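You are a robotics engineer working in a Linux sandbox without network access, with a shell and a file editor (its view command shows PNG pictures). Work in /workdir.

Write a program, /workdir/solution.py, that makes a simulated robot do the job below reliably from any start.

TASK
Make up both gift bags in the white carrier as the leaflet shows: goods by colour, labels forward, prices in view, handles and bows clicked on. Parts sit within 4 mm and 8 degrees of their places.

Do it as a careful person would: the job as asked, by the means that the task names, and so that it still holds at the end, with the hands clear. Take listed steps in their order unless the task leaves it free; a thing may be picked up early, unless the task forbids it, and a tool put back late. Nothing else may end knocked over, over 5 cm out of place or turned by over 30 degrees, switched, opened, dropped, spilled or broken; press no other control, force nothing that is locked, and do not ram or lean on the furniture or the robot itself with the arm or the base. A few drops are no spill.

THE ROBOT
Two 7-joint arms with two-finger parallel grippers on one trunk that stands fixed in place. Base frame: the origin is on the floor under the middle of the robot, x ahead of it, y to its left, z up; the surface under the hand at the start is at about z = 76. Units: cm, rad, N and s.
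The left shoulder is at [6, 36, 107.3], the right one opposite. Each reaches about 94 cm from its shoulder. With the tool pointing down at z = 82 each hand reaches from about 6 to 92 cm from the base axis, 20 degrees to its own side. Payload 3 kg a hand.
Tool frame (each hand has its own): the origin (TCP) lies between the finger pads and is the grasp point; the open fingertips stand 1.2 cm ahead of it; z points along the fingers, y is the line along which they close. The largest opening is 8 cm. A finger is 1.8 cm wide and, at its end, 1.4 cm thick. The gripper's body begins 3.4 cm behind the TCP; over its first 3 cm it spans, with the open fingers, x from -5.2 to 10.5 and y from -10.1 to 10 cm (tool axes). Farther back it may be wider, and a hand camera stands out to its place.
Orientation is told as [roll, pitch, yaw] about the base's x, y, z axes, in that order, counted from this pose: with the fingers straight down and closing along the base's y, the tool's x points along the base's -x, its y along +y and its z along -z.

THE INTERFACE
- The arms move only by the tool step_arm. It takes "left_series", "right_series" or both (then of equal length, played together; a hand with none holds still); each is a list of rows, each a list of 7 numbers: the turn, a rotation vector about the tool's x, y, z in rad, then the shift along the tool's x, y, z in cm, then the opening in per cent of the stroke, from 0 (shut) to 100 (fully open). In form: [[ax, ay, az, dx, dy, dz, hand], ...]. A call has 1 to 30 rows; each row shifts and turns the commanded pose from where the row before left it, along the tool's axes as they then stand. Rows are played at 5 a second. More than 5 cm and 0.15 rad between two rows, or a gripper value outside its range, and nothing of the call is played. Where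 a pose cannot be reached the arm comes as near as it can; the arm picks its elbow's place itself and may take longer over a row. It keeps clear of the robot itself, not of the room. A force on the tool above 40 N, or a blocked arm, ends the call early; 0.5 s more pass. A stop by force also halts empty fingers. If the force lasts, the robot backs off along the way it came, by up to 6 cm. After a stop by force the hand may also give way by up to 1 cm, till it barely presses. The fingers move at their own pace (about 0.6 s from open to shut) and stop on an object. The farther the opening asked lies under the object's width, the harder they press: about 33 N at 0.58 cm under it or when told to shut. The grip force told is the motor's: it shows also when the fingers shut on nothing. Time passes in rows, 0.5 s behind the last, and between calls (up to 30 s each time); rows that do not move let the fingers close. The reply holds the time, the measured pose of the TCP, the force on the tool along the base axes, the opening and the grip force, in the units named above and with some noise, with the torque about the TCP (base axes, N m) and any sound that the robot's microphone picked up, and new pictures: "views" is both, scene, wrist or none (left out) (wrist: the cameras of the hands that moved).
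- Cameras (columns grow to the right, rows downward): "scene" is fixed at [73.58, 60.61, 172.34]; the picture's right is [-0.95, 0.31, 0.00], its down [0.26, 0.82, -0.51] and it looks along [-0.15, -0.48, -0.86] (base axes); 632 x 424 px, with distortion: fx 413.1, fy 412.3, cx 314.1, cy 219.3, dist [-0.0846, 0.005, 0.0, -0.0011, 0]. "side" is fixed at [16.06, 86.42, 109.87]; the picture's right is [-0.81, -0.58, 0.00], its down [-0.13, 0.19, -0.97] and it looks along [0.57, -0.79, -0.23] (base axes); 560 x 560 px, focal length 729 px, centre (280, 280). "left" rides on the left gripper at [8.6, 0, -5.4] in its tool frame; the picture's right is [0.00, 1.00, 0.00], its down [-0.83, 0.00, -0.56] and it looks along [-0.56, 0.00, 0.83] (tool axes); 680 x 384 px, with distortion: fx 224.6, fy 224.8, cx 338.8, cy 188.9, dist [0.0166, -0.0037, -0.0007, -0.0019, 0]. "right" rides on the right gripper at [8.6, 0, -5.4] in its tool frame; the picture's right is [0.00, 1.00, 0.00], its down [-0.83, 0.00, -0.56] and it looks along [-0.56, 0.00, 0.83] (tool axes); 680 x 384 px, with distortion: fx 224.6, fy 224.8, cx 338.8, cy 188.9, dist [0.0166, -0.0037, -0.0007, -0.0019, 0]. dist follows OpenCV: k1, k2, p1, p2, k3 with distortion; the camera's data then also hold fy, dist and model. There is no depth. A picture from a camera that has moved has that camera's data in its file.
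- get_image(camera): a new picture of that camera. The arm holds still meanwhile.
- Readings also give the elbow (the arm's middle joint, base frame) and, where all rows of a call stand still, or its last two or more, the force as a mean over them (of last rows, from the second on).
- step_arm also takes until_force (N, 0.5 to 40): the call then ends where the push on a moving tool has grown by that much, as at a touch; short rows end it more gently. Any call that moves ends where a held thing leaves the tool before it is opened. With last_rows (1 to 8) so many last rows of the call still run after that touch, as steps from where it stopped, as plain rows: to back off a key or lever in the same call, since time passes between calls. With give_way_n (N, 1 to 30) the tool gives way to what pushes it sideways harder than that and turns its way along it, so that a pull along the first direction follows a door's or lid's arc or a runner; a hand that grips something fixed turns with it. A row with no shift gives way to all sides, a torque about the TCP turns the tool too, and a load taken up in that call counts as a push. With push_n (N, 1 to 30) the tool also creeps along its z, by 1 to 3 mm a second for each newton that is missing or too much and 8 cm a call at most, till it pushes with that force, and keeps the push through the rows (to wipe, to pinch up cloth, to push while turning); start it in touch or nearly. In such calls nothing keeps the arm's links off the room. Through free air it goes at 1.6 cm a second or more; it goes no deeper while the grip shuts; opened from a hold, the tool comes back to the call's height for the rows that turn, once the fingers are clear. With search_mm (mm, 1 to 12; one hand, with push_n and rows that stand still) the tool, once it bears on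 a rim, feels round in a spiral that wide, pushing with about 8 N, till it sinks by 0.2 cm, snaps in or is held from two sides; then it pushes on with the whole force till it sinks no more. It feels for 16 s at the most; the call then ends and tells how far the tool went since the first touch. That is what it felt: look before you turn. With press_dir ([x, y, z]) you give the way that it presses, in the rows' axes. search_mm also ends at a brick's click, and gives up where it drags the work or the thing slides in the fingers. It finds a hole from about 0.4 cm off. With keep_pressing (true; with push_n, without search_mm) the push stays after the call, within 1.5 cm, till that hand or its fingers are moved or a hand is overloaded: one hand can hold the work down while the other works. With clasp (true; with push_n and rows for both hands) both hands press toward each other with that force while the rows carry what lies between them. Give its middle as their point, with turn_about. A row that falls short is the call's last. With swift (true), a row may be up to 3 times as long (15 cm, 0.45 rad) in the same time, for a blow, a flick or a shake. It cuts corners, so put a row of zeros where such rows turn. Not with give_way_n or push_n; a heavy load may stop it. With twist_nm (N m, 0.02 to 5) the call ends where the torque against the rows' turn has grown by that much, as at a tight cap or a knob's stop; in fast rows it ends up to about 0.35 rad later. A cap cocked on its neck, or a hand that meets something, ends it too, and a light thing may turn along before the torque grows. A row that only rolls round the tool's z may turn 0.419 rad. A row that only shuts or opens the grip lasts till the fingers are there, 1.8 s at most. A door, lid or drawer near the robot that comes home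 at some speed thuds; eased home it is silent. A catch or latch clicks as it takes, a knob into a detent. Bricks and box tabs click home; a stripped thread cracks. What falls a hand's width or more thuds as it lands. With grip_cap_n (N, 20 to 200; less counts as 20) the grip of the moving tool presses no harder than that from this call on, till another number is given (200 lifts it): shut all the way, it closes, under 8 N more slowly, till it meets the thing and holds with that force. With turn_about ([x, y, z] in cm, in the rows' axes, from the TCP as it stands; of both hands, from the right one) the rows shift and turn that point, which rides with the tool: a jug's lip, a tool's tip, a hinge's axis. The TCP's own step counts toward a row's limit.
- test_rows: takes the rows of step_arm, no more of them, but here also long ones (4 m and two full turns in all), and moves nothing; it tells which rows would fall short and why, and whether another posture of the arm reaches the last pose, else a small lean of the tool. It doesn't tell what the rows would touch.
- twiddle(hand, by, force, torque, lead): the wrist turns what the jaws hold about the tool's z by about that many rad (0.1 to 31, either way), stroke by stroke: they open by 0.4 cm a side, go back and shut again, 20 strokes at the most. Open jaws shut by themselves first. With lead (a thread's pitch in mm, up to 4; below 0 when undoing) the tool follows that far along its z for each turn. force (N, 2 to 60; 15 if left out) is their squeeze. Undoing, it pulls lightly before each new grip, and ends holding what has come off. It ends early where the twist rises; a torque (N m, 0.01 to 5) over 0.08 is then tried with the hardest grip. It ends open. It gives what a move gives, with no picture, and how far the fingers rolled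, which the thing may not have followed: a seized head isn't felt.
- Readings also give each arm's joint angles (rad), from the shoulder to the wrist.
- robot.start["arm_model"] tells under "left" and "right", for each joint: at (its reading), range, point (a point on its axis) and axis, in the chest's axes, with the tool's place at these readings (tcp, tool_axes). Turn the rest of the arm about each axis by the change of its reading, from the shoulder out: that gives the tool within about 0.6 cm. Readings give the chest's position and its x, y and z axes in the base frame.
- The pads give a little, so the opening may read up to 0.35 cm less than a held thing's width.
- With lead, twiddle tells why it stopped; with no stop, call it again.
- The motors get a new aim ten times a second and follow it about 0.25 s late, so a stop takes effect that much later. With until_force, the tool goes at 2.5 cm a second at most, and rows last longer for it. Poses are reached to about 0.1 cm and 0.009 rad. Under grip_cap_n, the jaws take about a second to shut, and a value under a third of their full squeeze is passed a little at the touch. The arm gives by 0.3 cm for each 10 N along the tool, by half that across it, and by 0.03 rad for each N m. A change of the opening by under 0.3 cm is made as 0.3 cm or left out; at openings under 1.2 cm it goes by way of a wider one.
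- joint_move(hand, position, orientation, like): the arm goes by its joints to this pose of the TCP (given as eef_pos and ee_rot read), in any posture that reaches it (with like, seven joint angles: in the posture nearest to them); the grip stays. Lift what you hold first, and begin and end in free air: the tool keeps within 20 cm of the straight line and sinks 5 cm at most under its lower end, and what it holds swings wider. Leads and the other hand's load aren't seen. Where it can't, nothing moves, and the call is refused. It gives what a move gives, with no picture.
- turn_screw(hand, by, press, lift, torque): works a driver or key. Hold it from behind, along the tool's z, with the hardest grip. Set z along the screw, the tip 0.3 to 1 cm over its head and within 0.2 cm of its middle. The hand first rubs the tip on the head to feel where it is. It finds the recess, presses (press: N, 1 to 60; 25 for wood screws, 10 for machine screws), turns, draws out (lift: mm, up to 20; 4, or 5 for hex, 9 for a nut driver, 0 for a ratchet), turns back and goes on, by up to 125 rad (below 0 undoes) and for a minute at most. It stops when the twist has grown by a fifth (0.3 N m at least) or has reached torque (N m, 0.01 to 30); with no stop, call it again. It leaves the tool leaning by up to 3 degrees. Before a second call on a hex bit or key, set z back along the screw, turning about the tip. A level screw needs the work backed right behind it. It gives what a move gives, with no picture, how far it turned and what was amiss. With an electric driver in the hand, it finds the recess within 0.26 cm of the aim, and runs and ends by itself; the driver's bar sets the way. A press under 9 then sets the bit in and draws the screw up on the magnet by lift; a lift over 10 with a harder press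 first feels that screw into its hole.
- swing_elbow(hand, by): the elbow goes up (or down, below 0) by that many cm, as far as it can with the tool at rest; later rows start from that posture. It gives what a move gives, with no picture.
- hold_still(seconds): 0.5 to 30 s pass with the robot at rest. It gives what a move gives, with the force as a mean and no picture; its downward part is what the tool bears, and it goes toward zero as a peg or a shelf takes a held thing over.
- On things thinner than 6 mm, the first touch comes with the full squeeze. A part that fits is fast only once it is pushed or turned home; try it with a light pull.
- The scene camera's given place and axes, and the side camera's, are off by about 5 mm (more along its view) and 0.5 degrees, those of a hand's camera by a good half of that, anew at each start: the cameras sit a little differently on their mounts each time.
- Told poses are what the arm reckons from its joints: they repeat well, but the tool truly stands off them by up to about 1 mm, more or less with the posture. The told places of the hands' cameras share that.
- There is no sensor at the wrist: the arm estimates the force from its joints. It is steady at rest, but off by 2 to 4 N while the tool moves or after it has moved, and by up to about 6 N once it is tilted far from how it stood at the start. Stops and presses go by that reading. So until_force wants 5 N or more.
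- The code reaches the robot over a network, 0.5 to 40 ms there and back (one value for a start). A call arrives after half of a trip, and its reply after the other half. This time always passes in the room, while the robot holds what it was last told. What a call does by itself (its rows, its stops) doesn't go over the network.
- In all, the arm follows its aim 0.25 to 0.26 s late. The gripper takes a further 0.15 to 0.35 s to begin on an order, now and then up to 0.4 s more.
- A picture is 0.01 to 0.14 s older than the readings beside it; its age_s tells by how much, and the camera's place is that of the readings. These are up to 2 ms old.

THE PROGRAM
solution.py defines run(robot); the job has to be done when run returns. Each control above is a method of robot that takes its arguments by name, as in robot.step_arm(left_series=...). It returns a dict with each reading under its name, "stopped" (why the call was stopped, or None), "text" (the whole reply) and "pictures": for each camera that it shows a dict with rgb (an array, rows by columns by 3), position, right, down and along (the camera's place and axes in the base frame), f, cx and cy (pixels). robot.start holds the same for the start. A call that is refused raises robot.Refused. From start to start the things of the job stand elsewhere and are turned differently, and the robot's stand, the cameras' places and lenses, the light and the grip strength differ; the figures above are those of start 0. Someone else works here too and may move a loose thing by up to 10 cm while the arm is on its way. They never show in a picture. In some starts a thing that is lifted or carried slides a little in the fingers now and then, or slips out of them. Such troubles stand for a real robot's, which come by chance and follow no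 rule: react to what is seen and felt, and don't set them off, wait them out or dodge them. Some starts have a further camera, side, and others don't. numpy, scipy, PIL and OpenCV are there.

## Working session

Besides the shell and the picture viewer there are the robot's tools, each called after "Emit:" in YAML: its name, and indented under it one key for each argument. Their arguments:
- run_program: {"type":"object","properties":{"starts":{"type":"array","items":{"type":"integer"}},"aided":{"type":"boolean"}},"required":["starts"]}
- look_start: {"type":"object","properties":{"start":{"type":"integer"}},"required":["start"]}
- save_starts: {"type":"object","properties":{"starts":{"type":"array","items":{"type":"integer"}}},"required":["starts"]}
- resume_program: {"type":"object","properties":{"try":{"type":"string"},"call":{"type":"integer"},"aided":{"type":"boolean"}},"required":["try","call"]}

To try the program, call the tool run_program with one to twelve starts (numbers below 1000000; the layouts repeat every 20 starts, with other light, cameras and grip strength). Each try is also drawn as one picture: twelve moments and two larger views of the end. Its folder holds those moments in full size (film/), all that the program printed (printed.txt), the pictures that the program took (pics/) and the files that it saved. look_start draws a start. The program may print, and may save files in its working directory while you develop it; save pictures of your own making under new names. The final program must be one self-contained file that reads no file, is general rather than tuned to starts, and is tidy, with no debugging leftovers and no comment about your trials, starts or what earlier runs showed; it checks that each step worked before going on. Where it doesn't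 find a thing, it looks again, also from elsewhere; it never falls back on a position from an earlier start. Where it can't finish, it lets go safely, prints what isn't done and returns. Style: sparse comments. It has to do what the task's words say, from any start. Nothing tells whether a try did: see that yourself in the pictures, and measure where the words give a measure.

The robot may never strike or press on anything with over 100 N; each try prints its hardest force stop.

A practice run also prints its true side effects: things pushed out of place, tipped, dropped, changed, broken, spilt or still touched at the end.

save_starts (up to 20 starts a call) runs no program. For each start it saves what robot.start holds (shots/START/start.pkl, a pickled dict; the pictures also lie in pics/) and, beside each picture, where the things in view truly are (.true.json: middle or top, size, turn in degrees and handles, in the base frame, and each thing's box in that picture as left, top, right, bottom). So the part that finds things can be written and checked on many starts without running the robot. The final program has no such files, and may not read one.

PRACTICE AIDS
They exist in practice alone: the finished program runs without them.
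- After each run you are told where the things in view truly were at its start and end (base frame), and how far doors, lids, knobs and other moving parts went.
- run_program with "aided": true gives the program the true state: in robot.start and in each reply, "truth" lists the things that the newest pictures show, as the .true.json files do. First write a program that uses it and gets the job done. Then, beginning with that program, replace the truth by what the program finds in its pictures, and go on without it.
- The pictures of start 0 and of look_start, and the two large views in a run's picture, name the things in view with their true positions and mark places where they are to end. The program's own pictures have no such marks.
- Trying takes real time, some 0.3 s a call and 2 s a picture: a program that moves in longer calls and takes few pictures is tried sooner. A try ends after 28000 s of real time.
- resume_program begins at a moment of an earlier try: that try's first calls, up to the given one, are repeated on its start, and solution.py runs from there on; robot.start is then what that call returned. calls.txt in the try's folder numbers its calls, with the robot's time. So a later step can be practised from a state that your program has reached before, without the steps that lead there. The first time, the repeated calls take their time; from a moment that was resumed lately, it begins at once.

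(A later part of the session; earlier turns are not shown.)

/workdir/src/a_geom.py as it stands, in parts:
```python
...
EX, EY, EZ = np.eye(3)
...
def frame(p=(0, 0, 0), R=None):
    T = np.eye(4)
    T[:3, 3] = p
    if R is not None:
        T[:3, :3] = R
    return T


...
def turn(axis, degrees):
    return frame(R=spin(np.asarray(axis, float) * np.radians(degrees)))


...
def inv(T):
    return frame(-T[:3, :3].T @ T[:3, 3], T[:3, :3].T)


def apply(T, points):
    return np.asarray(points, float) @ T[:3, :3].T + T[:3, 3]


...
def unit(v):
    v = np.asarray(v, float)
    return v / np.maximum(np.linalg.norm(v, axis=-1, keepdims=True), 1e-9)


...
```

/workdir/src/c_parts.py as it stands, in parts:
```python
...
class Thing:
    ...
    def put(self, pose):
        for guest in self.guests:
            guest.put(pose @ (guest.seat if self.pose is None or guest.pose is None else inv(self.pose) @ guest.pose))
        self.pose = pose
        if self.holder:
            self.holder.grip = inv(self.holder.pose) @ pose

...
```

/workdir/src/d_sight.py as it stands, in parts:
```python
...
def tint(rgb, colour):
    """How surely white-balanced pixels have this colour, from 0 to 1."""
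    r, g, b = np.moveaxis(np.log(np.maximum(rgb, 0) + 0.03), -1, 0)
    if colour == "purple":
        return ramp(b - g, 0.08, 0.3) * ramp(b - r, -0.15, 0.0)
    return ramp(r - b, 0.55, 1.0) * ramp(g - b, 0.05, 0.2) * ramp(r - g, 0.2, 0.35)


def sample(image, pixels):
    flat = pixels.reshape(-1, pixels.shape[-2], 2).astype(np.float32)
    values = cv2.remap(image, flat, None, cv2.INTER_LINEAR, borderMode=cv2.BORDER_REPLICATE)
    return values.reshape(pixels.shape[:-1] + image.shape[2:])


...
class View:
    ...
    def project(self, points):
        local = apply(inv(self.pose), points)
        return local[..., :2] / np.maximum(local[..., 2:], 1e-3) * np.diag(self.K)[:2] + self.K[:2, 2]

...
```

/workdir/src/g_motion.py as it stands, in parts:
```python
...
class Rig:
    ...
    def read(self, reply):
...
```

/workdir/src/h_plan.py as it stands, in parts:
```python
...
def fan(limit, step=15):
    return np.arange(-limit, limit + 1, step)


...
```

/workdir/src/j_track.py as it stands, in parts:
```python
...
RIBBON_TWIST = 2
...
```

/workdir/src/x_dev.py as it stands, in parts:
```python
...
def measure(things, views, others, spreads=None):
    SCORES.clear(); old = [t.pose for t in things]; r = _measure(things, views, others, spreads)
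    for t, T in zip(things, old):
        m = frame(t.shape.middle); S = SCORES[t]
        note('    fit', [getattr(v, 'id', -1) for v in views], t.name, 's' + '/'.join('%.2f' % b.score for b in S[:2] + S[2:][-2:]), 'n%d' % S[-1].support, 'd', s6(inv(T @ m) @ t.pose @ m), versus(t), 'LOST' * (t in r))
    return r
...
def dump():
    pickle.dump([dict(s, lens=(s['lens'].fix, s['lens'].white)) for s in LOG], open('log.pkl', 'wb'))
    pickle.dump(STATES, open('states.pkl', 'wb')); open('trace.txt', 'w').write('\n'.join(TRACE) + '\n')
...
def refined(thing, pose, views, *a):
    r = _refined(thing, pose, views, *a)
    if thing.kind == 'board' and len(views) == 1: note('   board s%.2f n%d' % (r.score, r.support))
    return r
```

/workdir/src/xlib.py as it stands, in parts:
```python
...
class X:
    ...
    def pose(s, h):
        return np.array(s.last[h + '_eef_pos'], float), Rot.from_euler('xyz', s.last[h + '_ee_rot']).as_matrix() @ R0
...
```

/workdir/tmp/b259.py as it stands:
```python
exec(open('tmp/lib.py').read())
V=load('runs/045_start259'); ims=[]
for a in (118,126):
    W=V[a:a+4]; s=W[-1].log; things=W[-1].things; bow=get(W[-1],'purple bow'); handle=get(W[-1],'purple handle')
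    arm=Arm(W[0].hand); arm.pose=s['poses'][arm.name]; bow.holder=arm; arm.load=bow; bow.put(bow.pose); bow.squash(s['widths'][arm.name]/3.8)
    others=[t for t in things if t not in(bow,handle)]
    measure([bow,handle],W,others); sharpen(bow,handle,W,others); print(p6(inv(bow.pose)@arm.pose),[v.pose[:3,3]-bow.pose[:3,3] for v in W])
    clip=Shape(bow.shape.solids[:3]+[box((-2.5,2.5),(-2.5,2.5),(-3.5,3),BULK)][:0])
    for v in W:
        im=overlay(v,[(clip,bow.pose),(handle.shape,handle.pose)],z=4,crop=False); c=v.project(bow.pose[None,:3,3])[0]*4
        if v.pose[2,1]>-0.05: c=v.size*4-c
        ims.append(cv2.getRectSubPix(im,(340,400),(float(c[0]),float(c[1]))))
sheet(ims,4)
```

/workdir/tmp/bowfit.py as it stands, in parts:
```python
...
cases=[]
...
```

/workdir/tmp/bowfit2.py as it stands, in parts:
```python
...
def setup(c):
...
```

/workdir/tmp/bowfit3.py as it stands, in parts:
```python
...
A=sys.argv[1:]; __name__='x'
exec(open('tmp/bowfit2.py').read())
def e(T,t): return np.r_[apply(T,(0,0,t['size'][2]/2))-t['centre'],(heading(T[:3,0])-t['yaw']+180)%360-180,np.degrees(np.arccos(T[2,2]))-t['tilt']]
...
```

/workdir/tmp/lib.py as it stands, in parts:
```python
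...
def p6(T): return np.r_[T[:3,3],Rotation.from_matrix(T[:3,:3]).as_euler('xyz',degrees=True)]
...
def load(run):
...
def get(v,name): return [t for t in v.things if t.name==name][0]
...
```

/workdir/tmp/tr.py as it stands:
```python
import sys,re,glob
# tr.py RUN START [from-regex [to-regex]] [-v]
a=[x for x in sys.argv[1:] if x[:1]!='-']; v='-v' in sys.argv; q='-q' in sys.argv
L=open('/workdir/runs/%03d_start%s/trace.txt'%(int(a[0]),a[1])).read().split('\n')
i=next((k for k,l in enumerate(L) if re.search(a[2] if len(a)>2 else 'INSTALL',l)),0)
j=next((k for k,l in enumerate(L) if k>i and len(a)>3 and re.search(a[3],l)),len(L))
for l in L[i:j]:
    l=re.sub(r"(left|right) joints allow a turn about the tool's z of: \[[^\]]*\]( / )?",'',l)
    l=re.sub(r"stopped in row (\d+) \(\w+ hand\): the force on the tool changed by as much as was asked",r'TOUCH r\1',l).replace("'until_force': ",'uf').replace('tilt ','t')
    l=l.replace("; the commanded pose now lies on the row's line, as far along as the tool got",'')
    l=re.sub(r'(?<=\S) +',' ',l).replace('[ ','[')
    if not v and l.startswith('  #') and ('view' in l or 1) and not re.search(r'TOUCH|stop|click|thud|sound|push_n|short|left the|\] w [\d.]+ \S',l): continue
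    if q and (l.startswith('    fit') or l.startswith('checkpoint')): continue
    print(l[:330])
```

View /workdir/tmp/o.png

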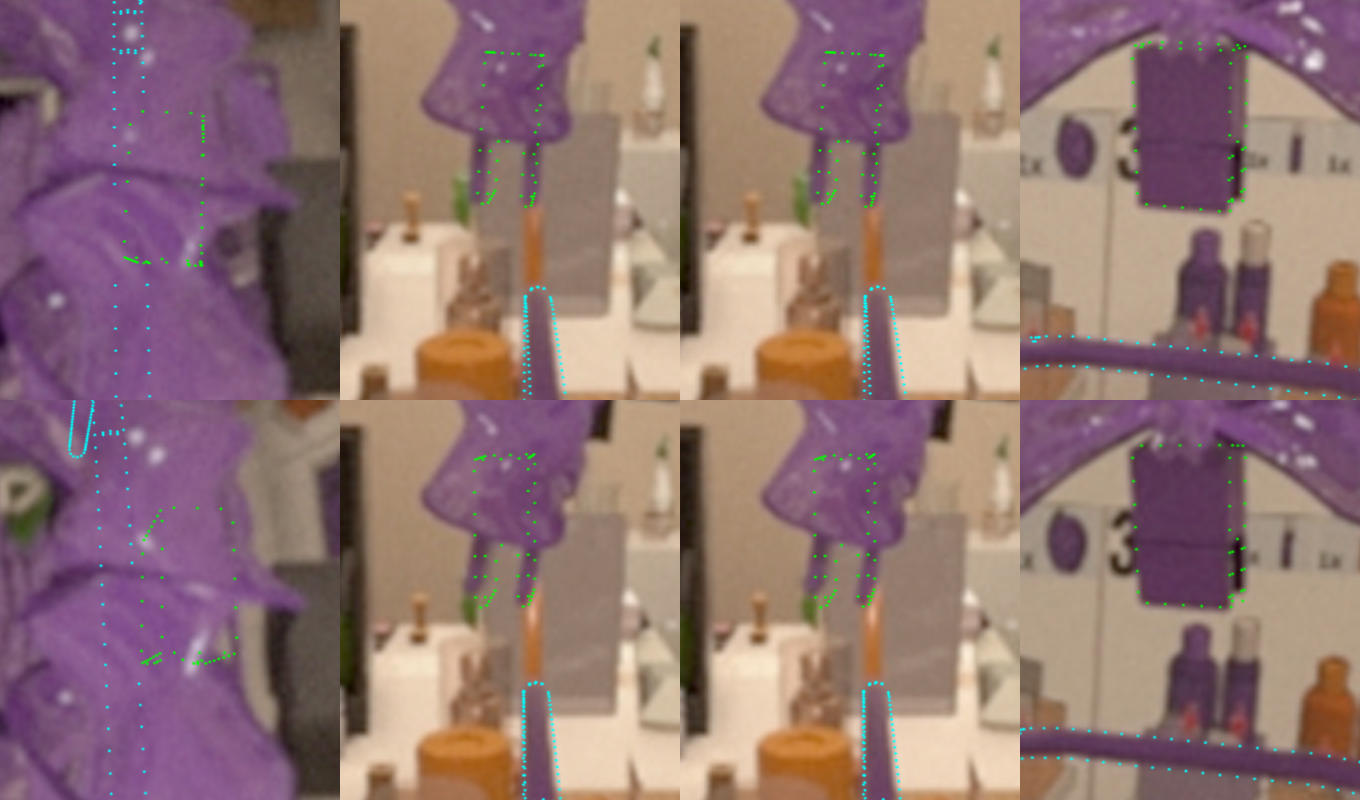

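```bash
cd /workdir && cat >> tmp/b259.py <<'E'
for a in (118,122,126,130):
    W=V[a:a+4]; print(a,[(v.hand,round(v.log['time'])) for v in W])
    for v in W[1:2]+V[a+4:a+5]:
        b=get(v,'purple bow'); h=get(v,'purple handle'); T=v.log['poses']['right']
        print('  tcp',p6(T),'clip',b.pose[:3,3],'top',apply(h.pose,(0,0,16.1)),'tcp in bow',p6(inv(b.pose)@T)[:3],[(t['name'][7:11],t['centre'],t['tilt'],t['yaw']) for t in v.log['truth'] if t['name'] in('purple clip bow','purple tote handle')])
E
python tmp/b259.py | tail -12;  python tmp/tr.py 45 259 "purple bow seat" "did not go" -v | cut -c1-150
```

```text
118 [('right', 989), ('left', 993), ('left', 993), ('left', 1004)]
  tcp [  69.3    16.8   107.72 -178.17  -60.22   87.98] clip [ 69.23  17.63 102.61] top [69.26 17.52 99.69] tcp in bow [0.75 0.01 5.13] [('tote', [69.0, 17.7, 91.8], 0, -90.0), ('clip', [69.5, 17.9, 106.1], 4, -91.0)]
  tcp [ 69.03  16.88 107.55 175.3  -58.79  96.18] clip [ 69.08  17.71 102.51] top [69.17 17.65 99.68] tcp in bow [ 0.89 -0.07  5.03] [('tote', [68.9, 17.7, 91.8], 0, -90.0), ('clip', [69.3, 17.9, 105.9], 7, -89.0)]
122 [('right', 1045), ('left', 1050), ('left', 1050), ('left', 1060)]
  tcp [ 69.04  16.87 107.57 175.42 -58.73  96.06] clip [ 69.08  17.69 102.53] top [69.17 17.65 99.68] tcp in bow [ 0.89 -0.07  5.03] [('tote', [68.9, 17.7, 91.8], 0, -90.0), ('clip', [69.3, 17.9, 105.9], 7, -89.0)]
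  tcp [ 68.57  16.79 107.59 169.57 -58.61  95.78] clip [ 69.    17.7  102.54] top [68.96 17.74 99.66] tcp in bow [ 0.9  -0.42  5.05] [('tote', [68.9, 17.7, 91.8], 0, -90.0), ('clip', [69.0, 17.8, 106.0], 10, -94.0)]
126 [('right', 1112), ('left', 1117), ('left', 1117), ('left', 1128)]
  tcp [ 68.58  16.82 107.61 170.43 -58.38  95.09] clip [ 68.98  17.71 102.55] top [68.96 17.74 99.66] tcp in bow [ 0.9  -0.42  5.05] [('tote', [68.9, 17.7, 91.8], 0, -90.0), ('clip', [69.0, 17.9, 106.0], 10, -94.0)]
  tcp [ 68.47  16.91 107.58 169.4  -57.7   93.2 ] clip [ 69.1   17.77 102.48] top [69.1  17.75 99.59] tcp in bow [ 0.86 -0.62  5.1 ] [('tote', [68.9, 17.8, 91.8], 0, -90.0), ('clip', [69.0, 17.9, 105.9], 11, -97.0)]
130 [('right', 1183), ('left', 1187), ('left', 1187), ('left', 1198)]
  tcp [ 68.5   16.91 107.56 169.4  -57.7   93.66] clip [ 69.12  17.77 102.46] top [69.1  17.75 99.59] tcp in bow [ 0.86 -0.62  5.1 ] [('tote', [68.9, 17.8, 91.8], 0, -90.0), ('clip', [69.0, 17.9, 105.9], 11, -96.0)]
  tcp [ 67.83  16.69 107.54 167.91 -57.7   91.94] clip [ 69.16  17.7  102.45] top [69.1  17.77 99.57] tcp in bow [ 1.02 -1.31  5.1 ] [('tote', [69.0, 17.8, 91.8], 0, -91.0), ('clip', [68.5, 17.5, 106.0], 15, -98.0)]
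 purple bow seat
  #445 980.7 l 13 [39.86 44.24 111.8 ] F [1. -0.2 -1.2] w 3.16 
  #446 983.0 l joint_move {'hand': 'left'} [40. 43.98 111.96] F [1.4 0.2 1. ] w 3.16 
  #447 988.9 r 24 [69.29 16.8 107.71] F [1. -0.9 0. ] w 3.16 
  #448 view 118 r
  #449 993.2 l 18 [69.25 24.73 108.46] F [2.2 -0.8 -0.4] w 8.0 
  #450 view 119 l
  #451 view 120 l
  #452 1000.5 l 30 [48.29 35.08 106.37] F [-0.3 0.4 -0.9] w 8.0 
  #453 1004.2 l 16 [59.43 14.96 97.98] F [0.4 0.9 1.2] w 8.0 
  #454 view 121 l
    fit [118, 119, 120, 121] purple bow s0.48/0.47/0.41/0.48 n204 d [-0.05 0.02 0.17|-3.1 -0.1 -3.6] err [-0.22 -0.26 0.16] yaw -2.5 t3.9/4 
    fit [118, 119, 120, 121] purple handle s0.72/0.72/0.72 n448 d [0.07 0.03 -0.01|0.4 -0.2 0.2] err [0.21 -0.14 -0.02] yaw 0.1 t0.7/0 
    fit clip ['1.27', '1.29', '1.27', '0.73', '1.13'] d [-0.06 0.03 -0.08|0.2 -0.3 1.3] err [-0.21 -0.17 0.08] yaw -1.2 t3.7/4
  #455 1007.2 r 2 [69.11 16.77 107.64] F [0.3 0.4 -0.8] w 3.16 
  #456 1008.2 r 2 {uf6} [69.12 16.76 107.62] F [-0.2 -0.6 -0.8] w 3.16 
  #457 1009.5 r 4 {uf6} [69.09 16.77 106.2 ] F [-0.4 -0.8 -0.4] w 3.16 
  #458 1010.8 r 4 {uf6} [68.99 16.74 105.27] F [-0.4 -0.6 -0.3] w 3.16 
  #459 1012.4 r 7 {uf6} [69.08 16.72 105.13] F [0.4 -1.4 0.2] w 3.16 TOUCH r5
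   height 1.32
  #460 1013.5 r 3 [69.1 16.71 105.88] F [-0.7 -0.6 -1.4] w 3.16 
  #461 1014.4 r 2 {uf6} [69.19 16.8 105.89] F [1. -1. -1.7] w 3.16 
  #462 1015.5 r 3 {uf6} [69.29 16.73 105.3 ] F [0.8 -0.1 -1.4] w 3.16 
  #463 1017.4 r 7 {uf6} [69.27 16.77 104.26] F [1.7 -0.9 -0.2] w 3.16 
  #464 1018.3 r 2 {uf6} [69.27 16.8 104.45] F [0.3 -0.5 -2.1] w 3.16 
  #465 1020.4 r 10 {uf6} [69.33 16.76 103.65] F [0.7 -1.3 0.8] w 3.16 TOUCH r8
   height -0.16
  #466 1022.5 r 11 {uf13} [69.38 16.72 103.57] F [-0.2 -1.7 1.2] w 3.16 TOUCH r8
  #467 1025.4 r 15 {uf21} [69.36 16.74 103.57] F [0.8 -0.9 0.9] w 3.16 TOUCH r12
  #468 1029.0 r 20 {uf31} [69.38 16.72 103.55] F [1.8 -0.5 1.5] w 3.16 TOUCH r15
  #469 1030.5 r 5 [69.34 16.77 103.59] F [1.3 -0.7 1.6] w 3.16 
  #470 1032.8 r 9 [69.25 16.82 104.42] F [0.2 1.1 -0.5] w 3.16 
  #471 1034.7 r 7 {uf12} [69.3 16.82 103.6 ] F [0.9 -1. 2.3] w 3.16 
  #472 1036.7 r 7 [69.29 16.88 107.48] F [-1. 0.7 -1.4] w 3.16 
```

```bash
cd /workdir
grep -l "bowcases.pkl','wb'" tmp/*.py | head; cat $(grep -l "bowcases.pkl','wb'" tmp/*.py | head -1); grep -n "def bow_shape" -A14 src/c_parts.py; sed -n 124,160p src/c_parts.py; grep -n "^def tint" -A12 src/d_sight.py;  grep -n "^def sample" -A5 src/*.py
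```

```text
tmp/bowfit.py
# collects every bow line-up (views + poses) from dev runs
exec(open('tmp/lib.py').read())
import re
cases=[]
for run in sorted(glob.glob('runs/0[1-4]*')):
    if int(run[5:8])<18 or not os.path.exists(run+'/log.pkl') or not os.path.exists(run+'/trace.txt'): continue
    L=open(run+'/trace.txt').read().split('\n'); groups=[]
    for i,l in enumerate(L):
        if 'fit clip' in l:
            m=re.search(r'fit \[([\d, ]+)\] (\w+) handle',L[i-1])
            if m:
                rest=' '.join(L[i+1:i+80]); rest=rest[:re.search(r'fit \[|$',rest).start()]
                groups.append(([int(x) for x in m.group(1).split(',')],m.group(2),'snap' in rest,rest.count('height')))
    if not groups: continue
    S=pickle.load(open(run+'/log.pkl','rb'))
    for ids,col,ok,n in groups:
        if max(ids)<len(S): cases.append((run,ids,col,ok,n,[S[i] for i in ids]))
pickle.dump(cases,open('tmp/bowcases.pkl','wb')); print(len(cases),sum(c[3] for c in cases))
83:def bow_shape():
84-    clip = [box((-0.9, 0.9), ys, zs, TINT) for ys, zs in (((-0.58, 0.58), (1.15, 2.7)), ((-0.58, -0.36), (0, 1.15)),
85-                                                          ((0.36, 0.58), (0, 1.15)))]
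86-    lobes = [Solid(corners.reshape(-1, 3) * 0.04 - (4.5, 4.5, 0), TINT) for corners in pattern("bow")]
87-    return Shape(clip + lobes + [box((-0.5, 0.5), (-1.1, 0.6), (2.6, 3.7))], step=0.4)
88-
89-
90-def flag_shape():
91-    return Shape([box((-2.1, 2.1), (-0.1, 0.1), (5.5, 9.5), PLAIN), box((-1.5, 1.5), (-0.1, 0.1), (0, 5.5), PLAIN)],
92-                 prints=[Print("flag", 0.1, 9.3, flat(-0.1))], step=0.4)
93-
94-
95-def leaflet_shape():
96-    card, prop = (Solid([(x, y, z) for x in (-half, half) for y, z in ((0, 0), (7.4, 29.6), (back, 0))], BULK)
97-                  for half, back in ((21.4, 0.4), (15.5, 11.5)))

class Thing:
    """A thing on the table, in a hand (its holder) or in another thing (its host)."""

    def __init__(self, kind, colour=None, pose=None, shape=None):
        self.kind, self.colour, self.pose, self.shape = kind, colour, pose, shape or SHAPES[kind]
        self.name = f"{colour} {kind}" if colour else kind
        self.prints = [p for p in self.shape.prints if p.colour in (None, colour)]
        self.holder = self.host = self.origin = self.seat = None
        self.placed = self.askew = self.adrift = False
        self.guests, self.faced, self.clarity = [], True, 1.0

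    @property
    def middle(self):
        return apply(self.pose, self.shape.middle)

    def put(self, pose):
        for guest in self.guests:
            guest.put(pose @ (guest.seat if self.pose is None or guest.pose is None else inv(self.pose) @ guest.pose))
        self.pose = pose
        if self.holder:
            self.holder.grip = inv(self.holder.pose) @ pose

    def squash(self, ratio):
        """A soft part gives along the line on which the fingers close, and springs back."""
        self.shape = SHAPES[self.kind]
        if self.kind in ("bow", "pouf") and ratio < 0.94:
            squeeze = inv(self.holder.grip) @ np.diag([1, ratio, 1, 1]) @ self.holder.grip
            self.shape = Shape([Solid(apply(squeeze, s.corners), s.look) for s in self.shape.solids], step=0.5)

    def lodge(self, host, seat=None):
        if self.host:
            self.host.guests.remove(self)
        self.host, self.seat, self.placed = host, seat, False
        if host:
            host.guests.append(self)
9:def tint(rgb, colour):
10-    """How surely white-balanced pixels have this colour, from 0 to 1."""
11-    r, g, b = np.moveaxis(np.log(np.maximum(rgb, 0) + 0.03), -1, 0)
12-    if colour == "purple":
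13-        return ramp(b - g, 0.08, 0.3) * ramp(b - r, -0.15, 0.0)
14-    return ramp(r - b, 0.55, 1.0) * ramp(g - b, 0.05, 0.2) * ramp(r - g, 0.2, 0.35)
15-
16-
17-def sample(image, pixels):
18-    flat = pixels.reshape(-1, pixels.shape[-2], 2).astype(np.float32)
19-    values = cv2.remap(image, flat, None, cv2.INTER_LINEAR, borderMode=cv2.BORDER_REPLICATE)
20-    return values.reshape(pixels.shape[:-1] + image.shape[2:])
21-
src/d_sight.py:17:def sample(image, pixels):
src/d_sight.py-18-    flat = pixels.reshape(-1, pixels.shape[-2], 2).astype(np.float32)
src/d_sight.py-19-    values = cv2.remap(image, flat, None, cv2.INTER_LINEAR, borderMode=cv2.BORDER_REPLICATE)
src/d_sight.py-20-    return values.reshape(pixels.shape[:-1] + image.shape[2:])
src/d_sight.py-21-
src/d_sight.py-22-
```

```bash
cd /workdir && python tmp/bowfit.py && cat > tmp/bowpre.py <<'E'
import sys
A=sys.argv[1:]; __name__='x'
exec(open('tmp/bowfit2.py').read())
out={}
for k in range(int(A[0]),len(cases),2):
    V,bow,handle,others,t=setup(cases[k]); measure([bow,handle],V,others); out[k]=(bow.pose,handle.pose)
pickle.dump(out,open('tmp/bowpre%s.pkl'%A[0],'wb'))
E
(timeout 540 python tmp/bowpre.py 0 & timeout 540 python tmp/bowpre.py 1; wait); cat > tmp/bowfit6.py <<'E'
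import sys
A=sys.argv[1:]; __name__='x'
exec(open('tmp/bowfit2.py').read())
PRE={**pickle.load(open('tmp/bowpre0.pkl','rb')),**pickle.load(open('tmp/bowpre1.pkl','rb'))}
def ready(k):
    V,bow,handle,others,t=setup(cases[k]); bow.put(PRE[k][0]); handle.put(PRE[k][1]); return V,bow,handle,others,t
if A[:1]==['gap']:
  R=[]
  for k in range(len(cases)):
    V,bow,handle,others,t=ready(k); tcp=inv(bow.holder.grip)[:3,3]; G=np.arange(.3,.6,.02); an=fan(18,.5)
    starts=np.array([bow.pose@frame(tcp)@turn(EX,a)@frame(-tcp*(1,0,1)) for a in an])
    S=np.array([sum(tint(sample(v.rgb,v.project(np.array([apply(T,[(0,s*g,z) for s in(-1,1) for z in (.2,.35,.5,.65)]) for T in starts]))),bow.colour).mean(1) for v in V) for g in G])
    side=max(abs(unit(v.pose[:3,3]-bow.pose[:3,3])@bow.pose[:3,0]) for v in V)
    m=S.max(1); R.append((side,bow.holder.name=='left',cases[k][5][0]['widths'][bow.holder.name],G[m>m.max()-0.02].mean()))
  R=np.array(R); print(np.percentile(R[:,0],[0,5,10,25,50])); R=R[R[:,0]>.97]
  for lo in (2.5,2.9,3.1,3.2,3.3): s=R[(R[:,2]>=lo)&(R[:,2]<{2.5:2.9,2.9:3.1,3.1:3.2,3.2:3.3,3.3:5}[lo])]; print(lo,len(s),s[:,3].mean(),s[:,3].std())
E
python tmp/bowfit6.py gap
```

```text
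155 129
[0.87 0.94 0.94 0.96 0.98]
2.5 0 nan nan
2.9 4 0.5025000000000002 0.01089724735885171
3.1 30 0.5031666666666669 0.022674630953752918
3.2 42 0.5015277777777779 0.020581748112810782
3.3 19 0.4963157894736844 0.01812544774497115/workdir/tmp/bowfit6.py:16: RuntimeWarning: Mean of empty slice.
  for lo in (2.5,2.9,3.1,3.2,3.3): s=R[(R[:,2]>=lo)&(R[:,2]<{2.5:2.9,2.9:3.1,3.1:3.2,3.2:3.3,3.3:5}[lo])]; print(lo,len(s),s[:,3].mean(),s[:,3].std())
numpy/_core/_methods.py:144: RuntimeWarning: invalid value encountered in scalar divide
  ret = ret.dtype.type(ret / rcount)
numpy/_core/_methods.py:222: RuntimeWarning: Degrees of freedom <= 0 for slice
  ret = _var(a, axis=axis, dtype=dtype, out=out, ddof=ddof,
numpy/_core/_methods.py:180: RuntimeWarning: invalid value encountered in divide
  arrmean = um.true_divide(arrmean, div, out=arrmean,
numpy/_core/_methods.py:214: RuntimeWarning: invalid value encountered in scalar divide
  ret = ret.dtype.type(ret / rcount)
```

```bash
cd /workdir && ls && wc -l src/*.py
```

```text
build.sh
pics
runs
shots
solution.py
src
start0
tmp
   144 src/a_geom.py
   200 src/b_shapes.py
    67 src/b_templates.py
   159 src/c_parts.py
   172 src/d_sight.py
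    12 src/e1.py
    24 src/e2.py
    39 src/e3.py
    41 src/e4.py
    71 src/e5.py
     7 src/e6.py
    52 src/e_calib.py
   260 src/f_find.py
   312 src/g_motion.py
   356 src/h_plan.py
   130 src/i_look.py
   125 src/j_track.py
   392 src/k_work.py
    67 src/m_main.py
    21 src/x_adopt.py
   116 src/x_dev.py
    17 src/x_drop.py
    92 src/x_explore.py
     5 src/x_only.py
    24 src/x_shed.py
    19 src/x_stop.py
    42 src/xlib.py
  2966 total
```

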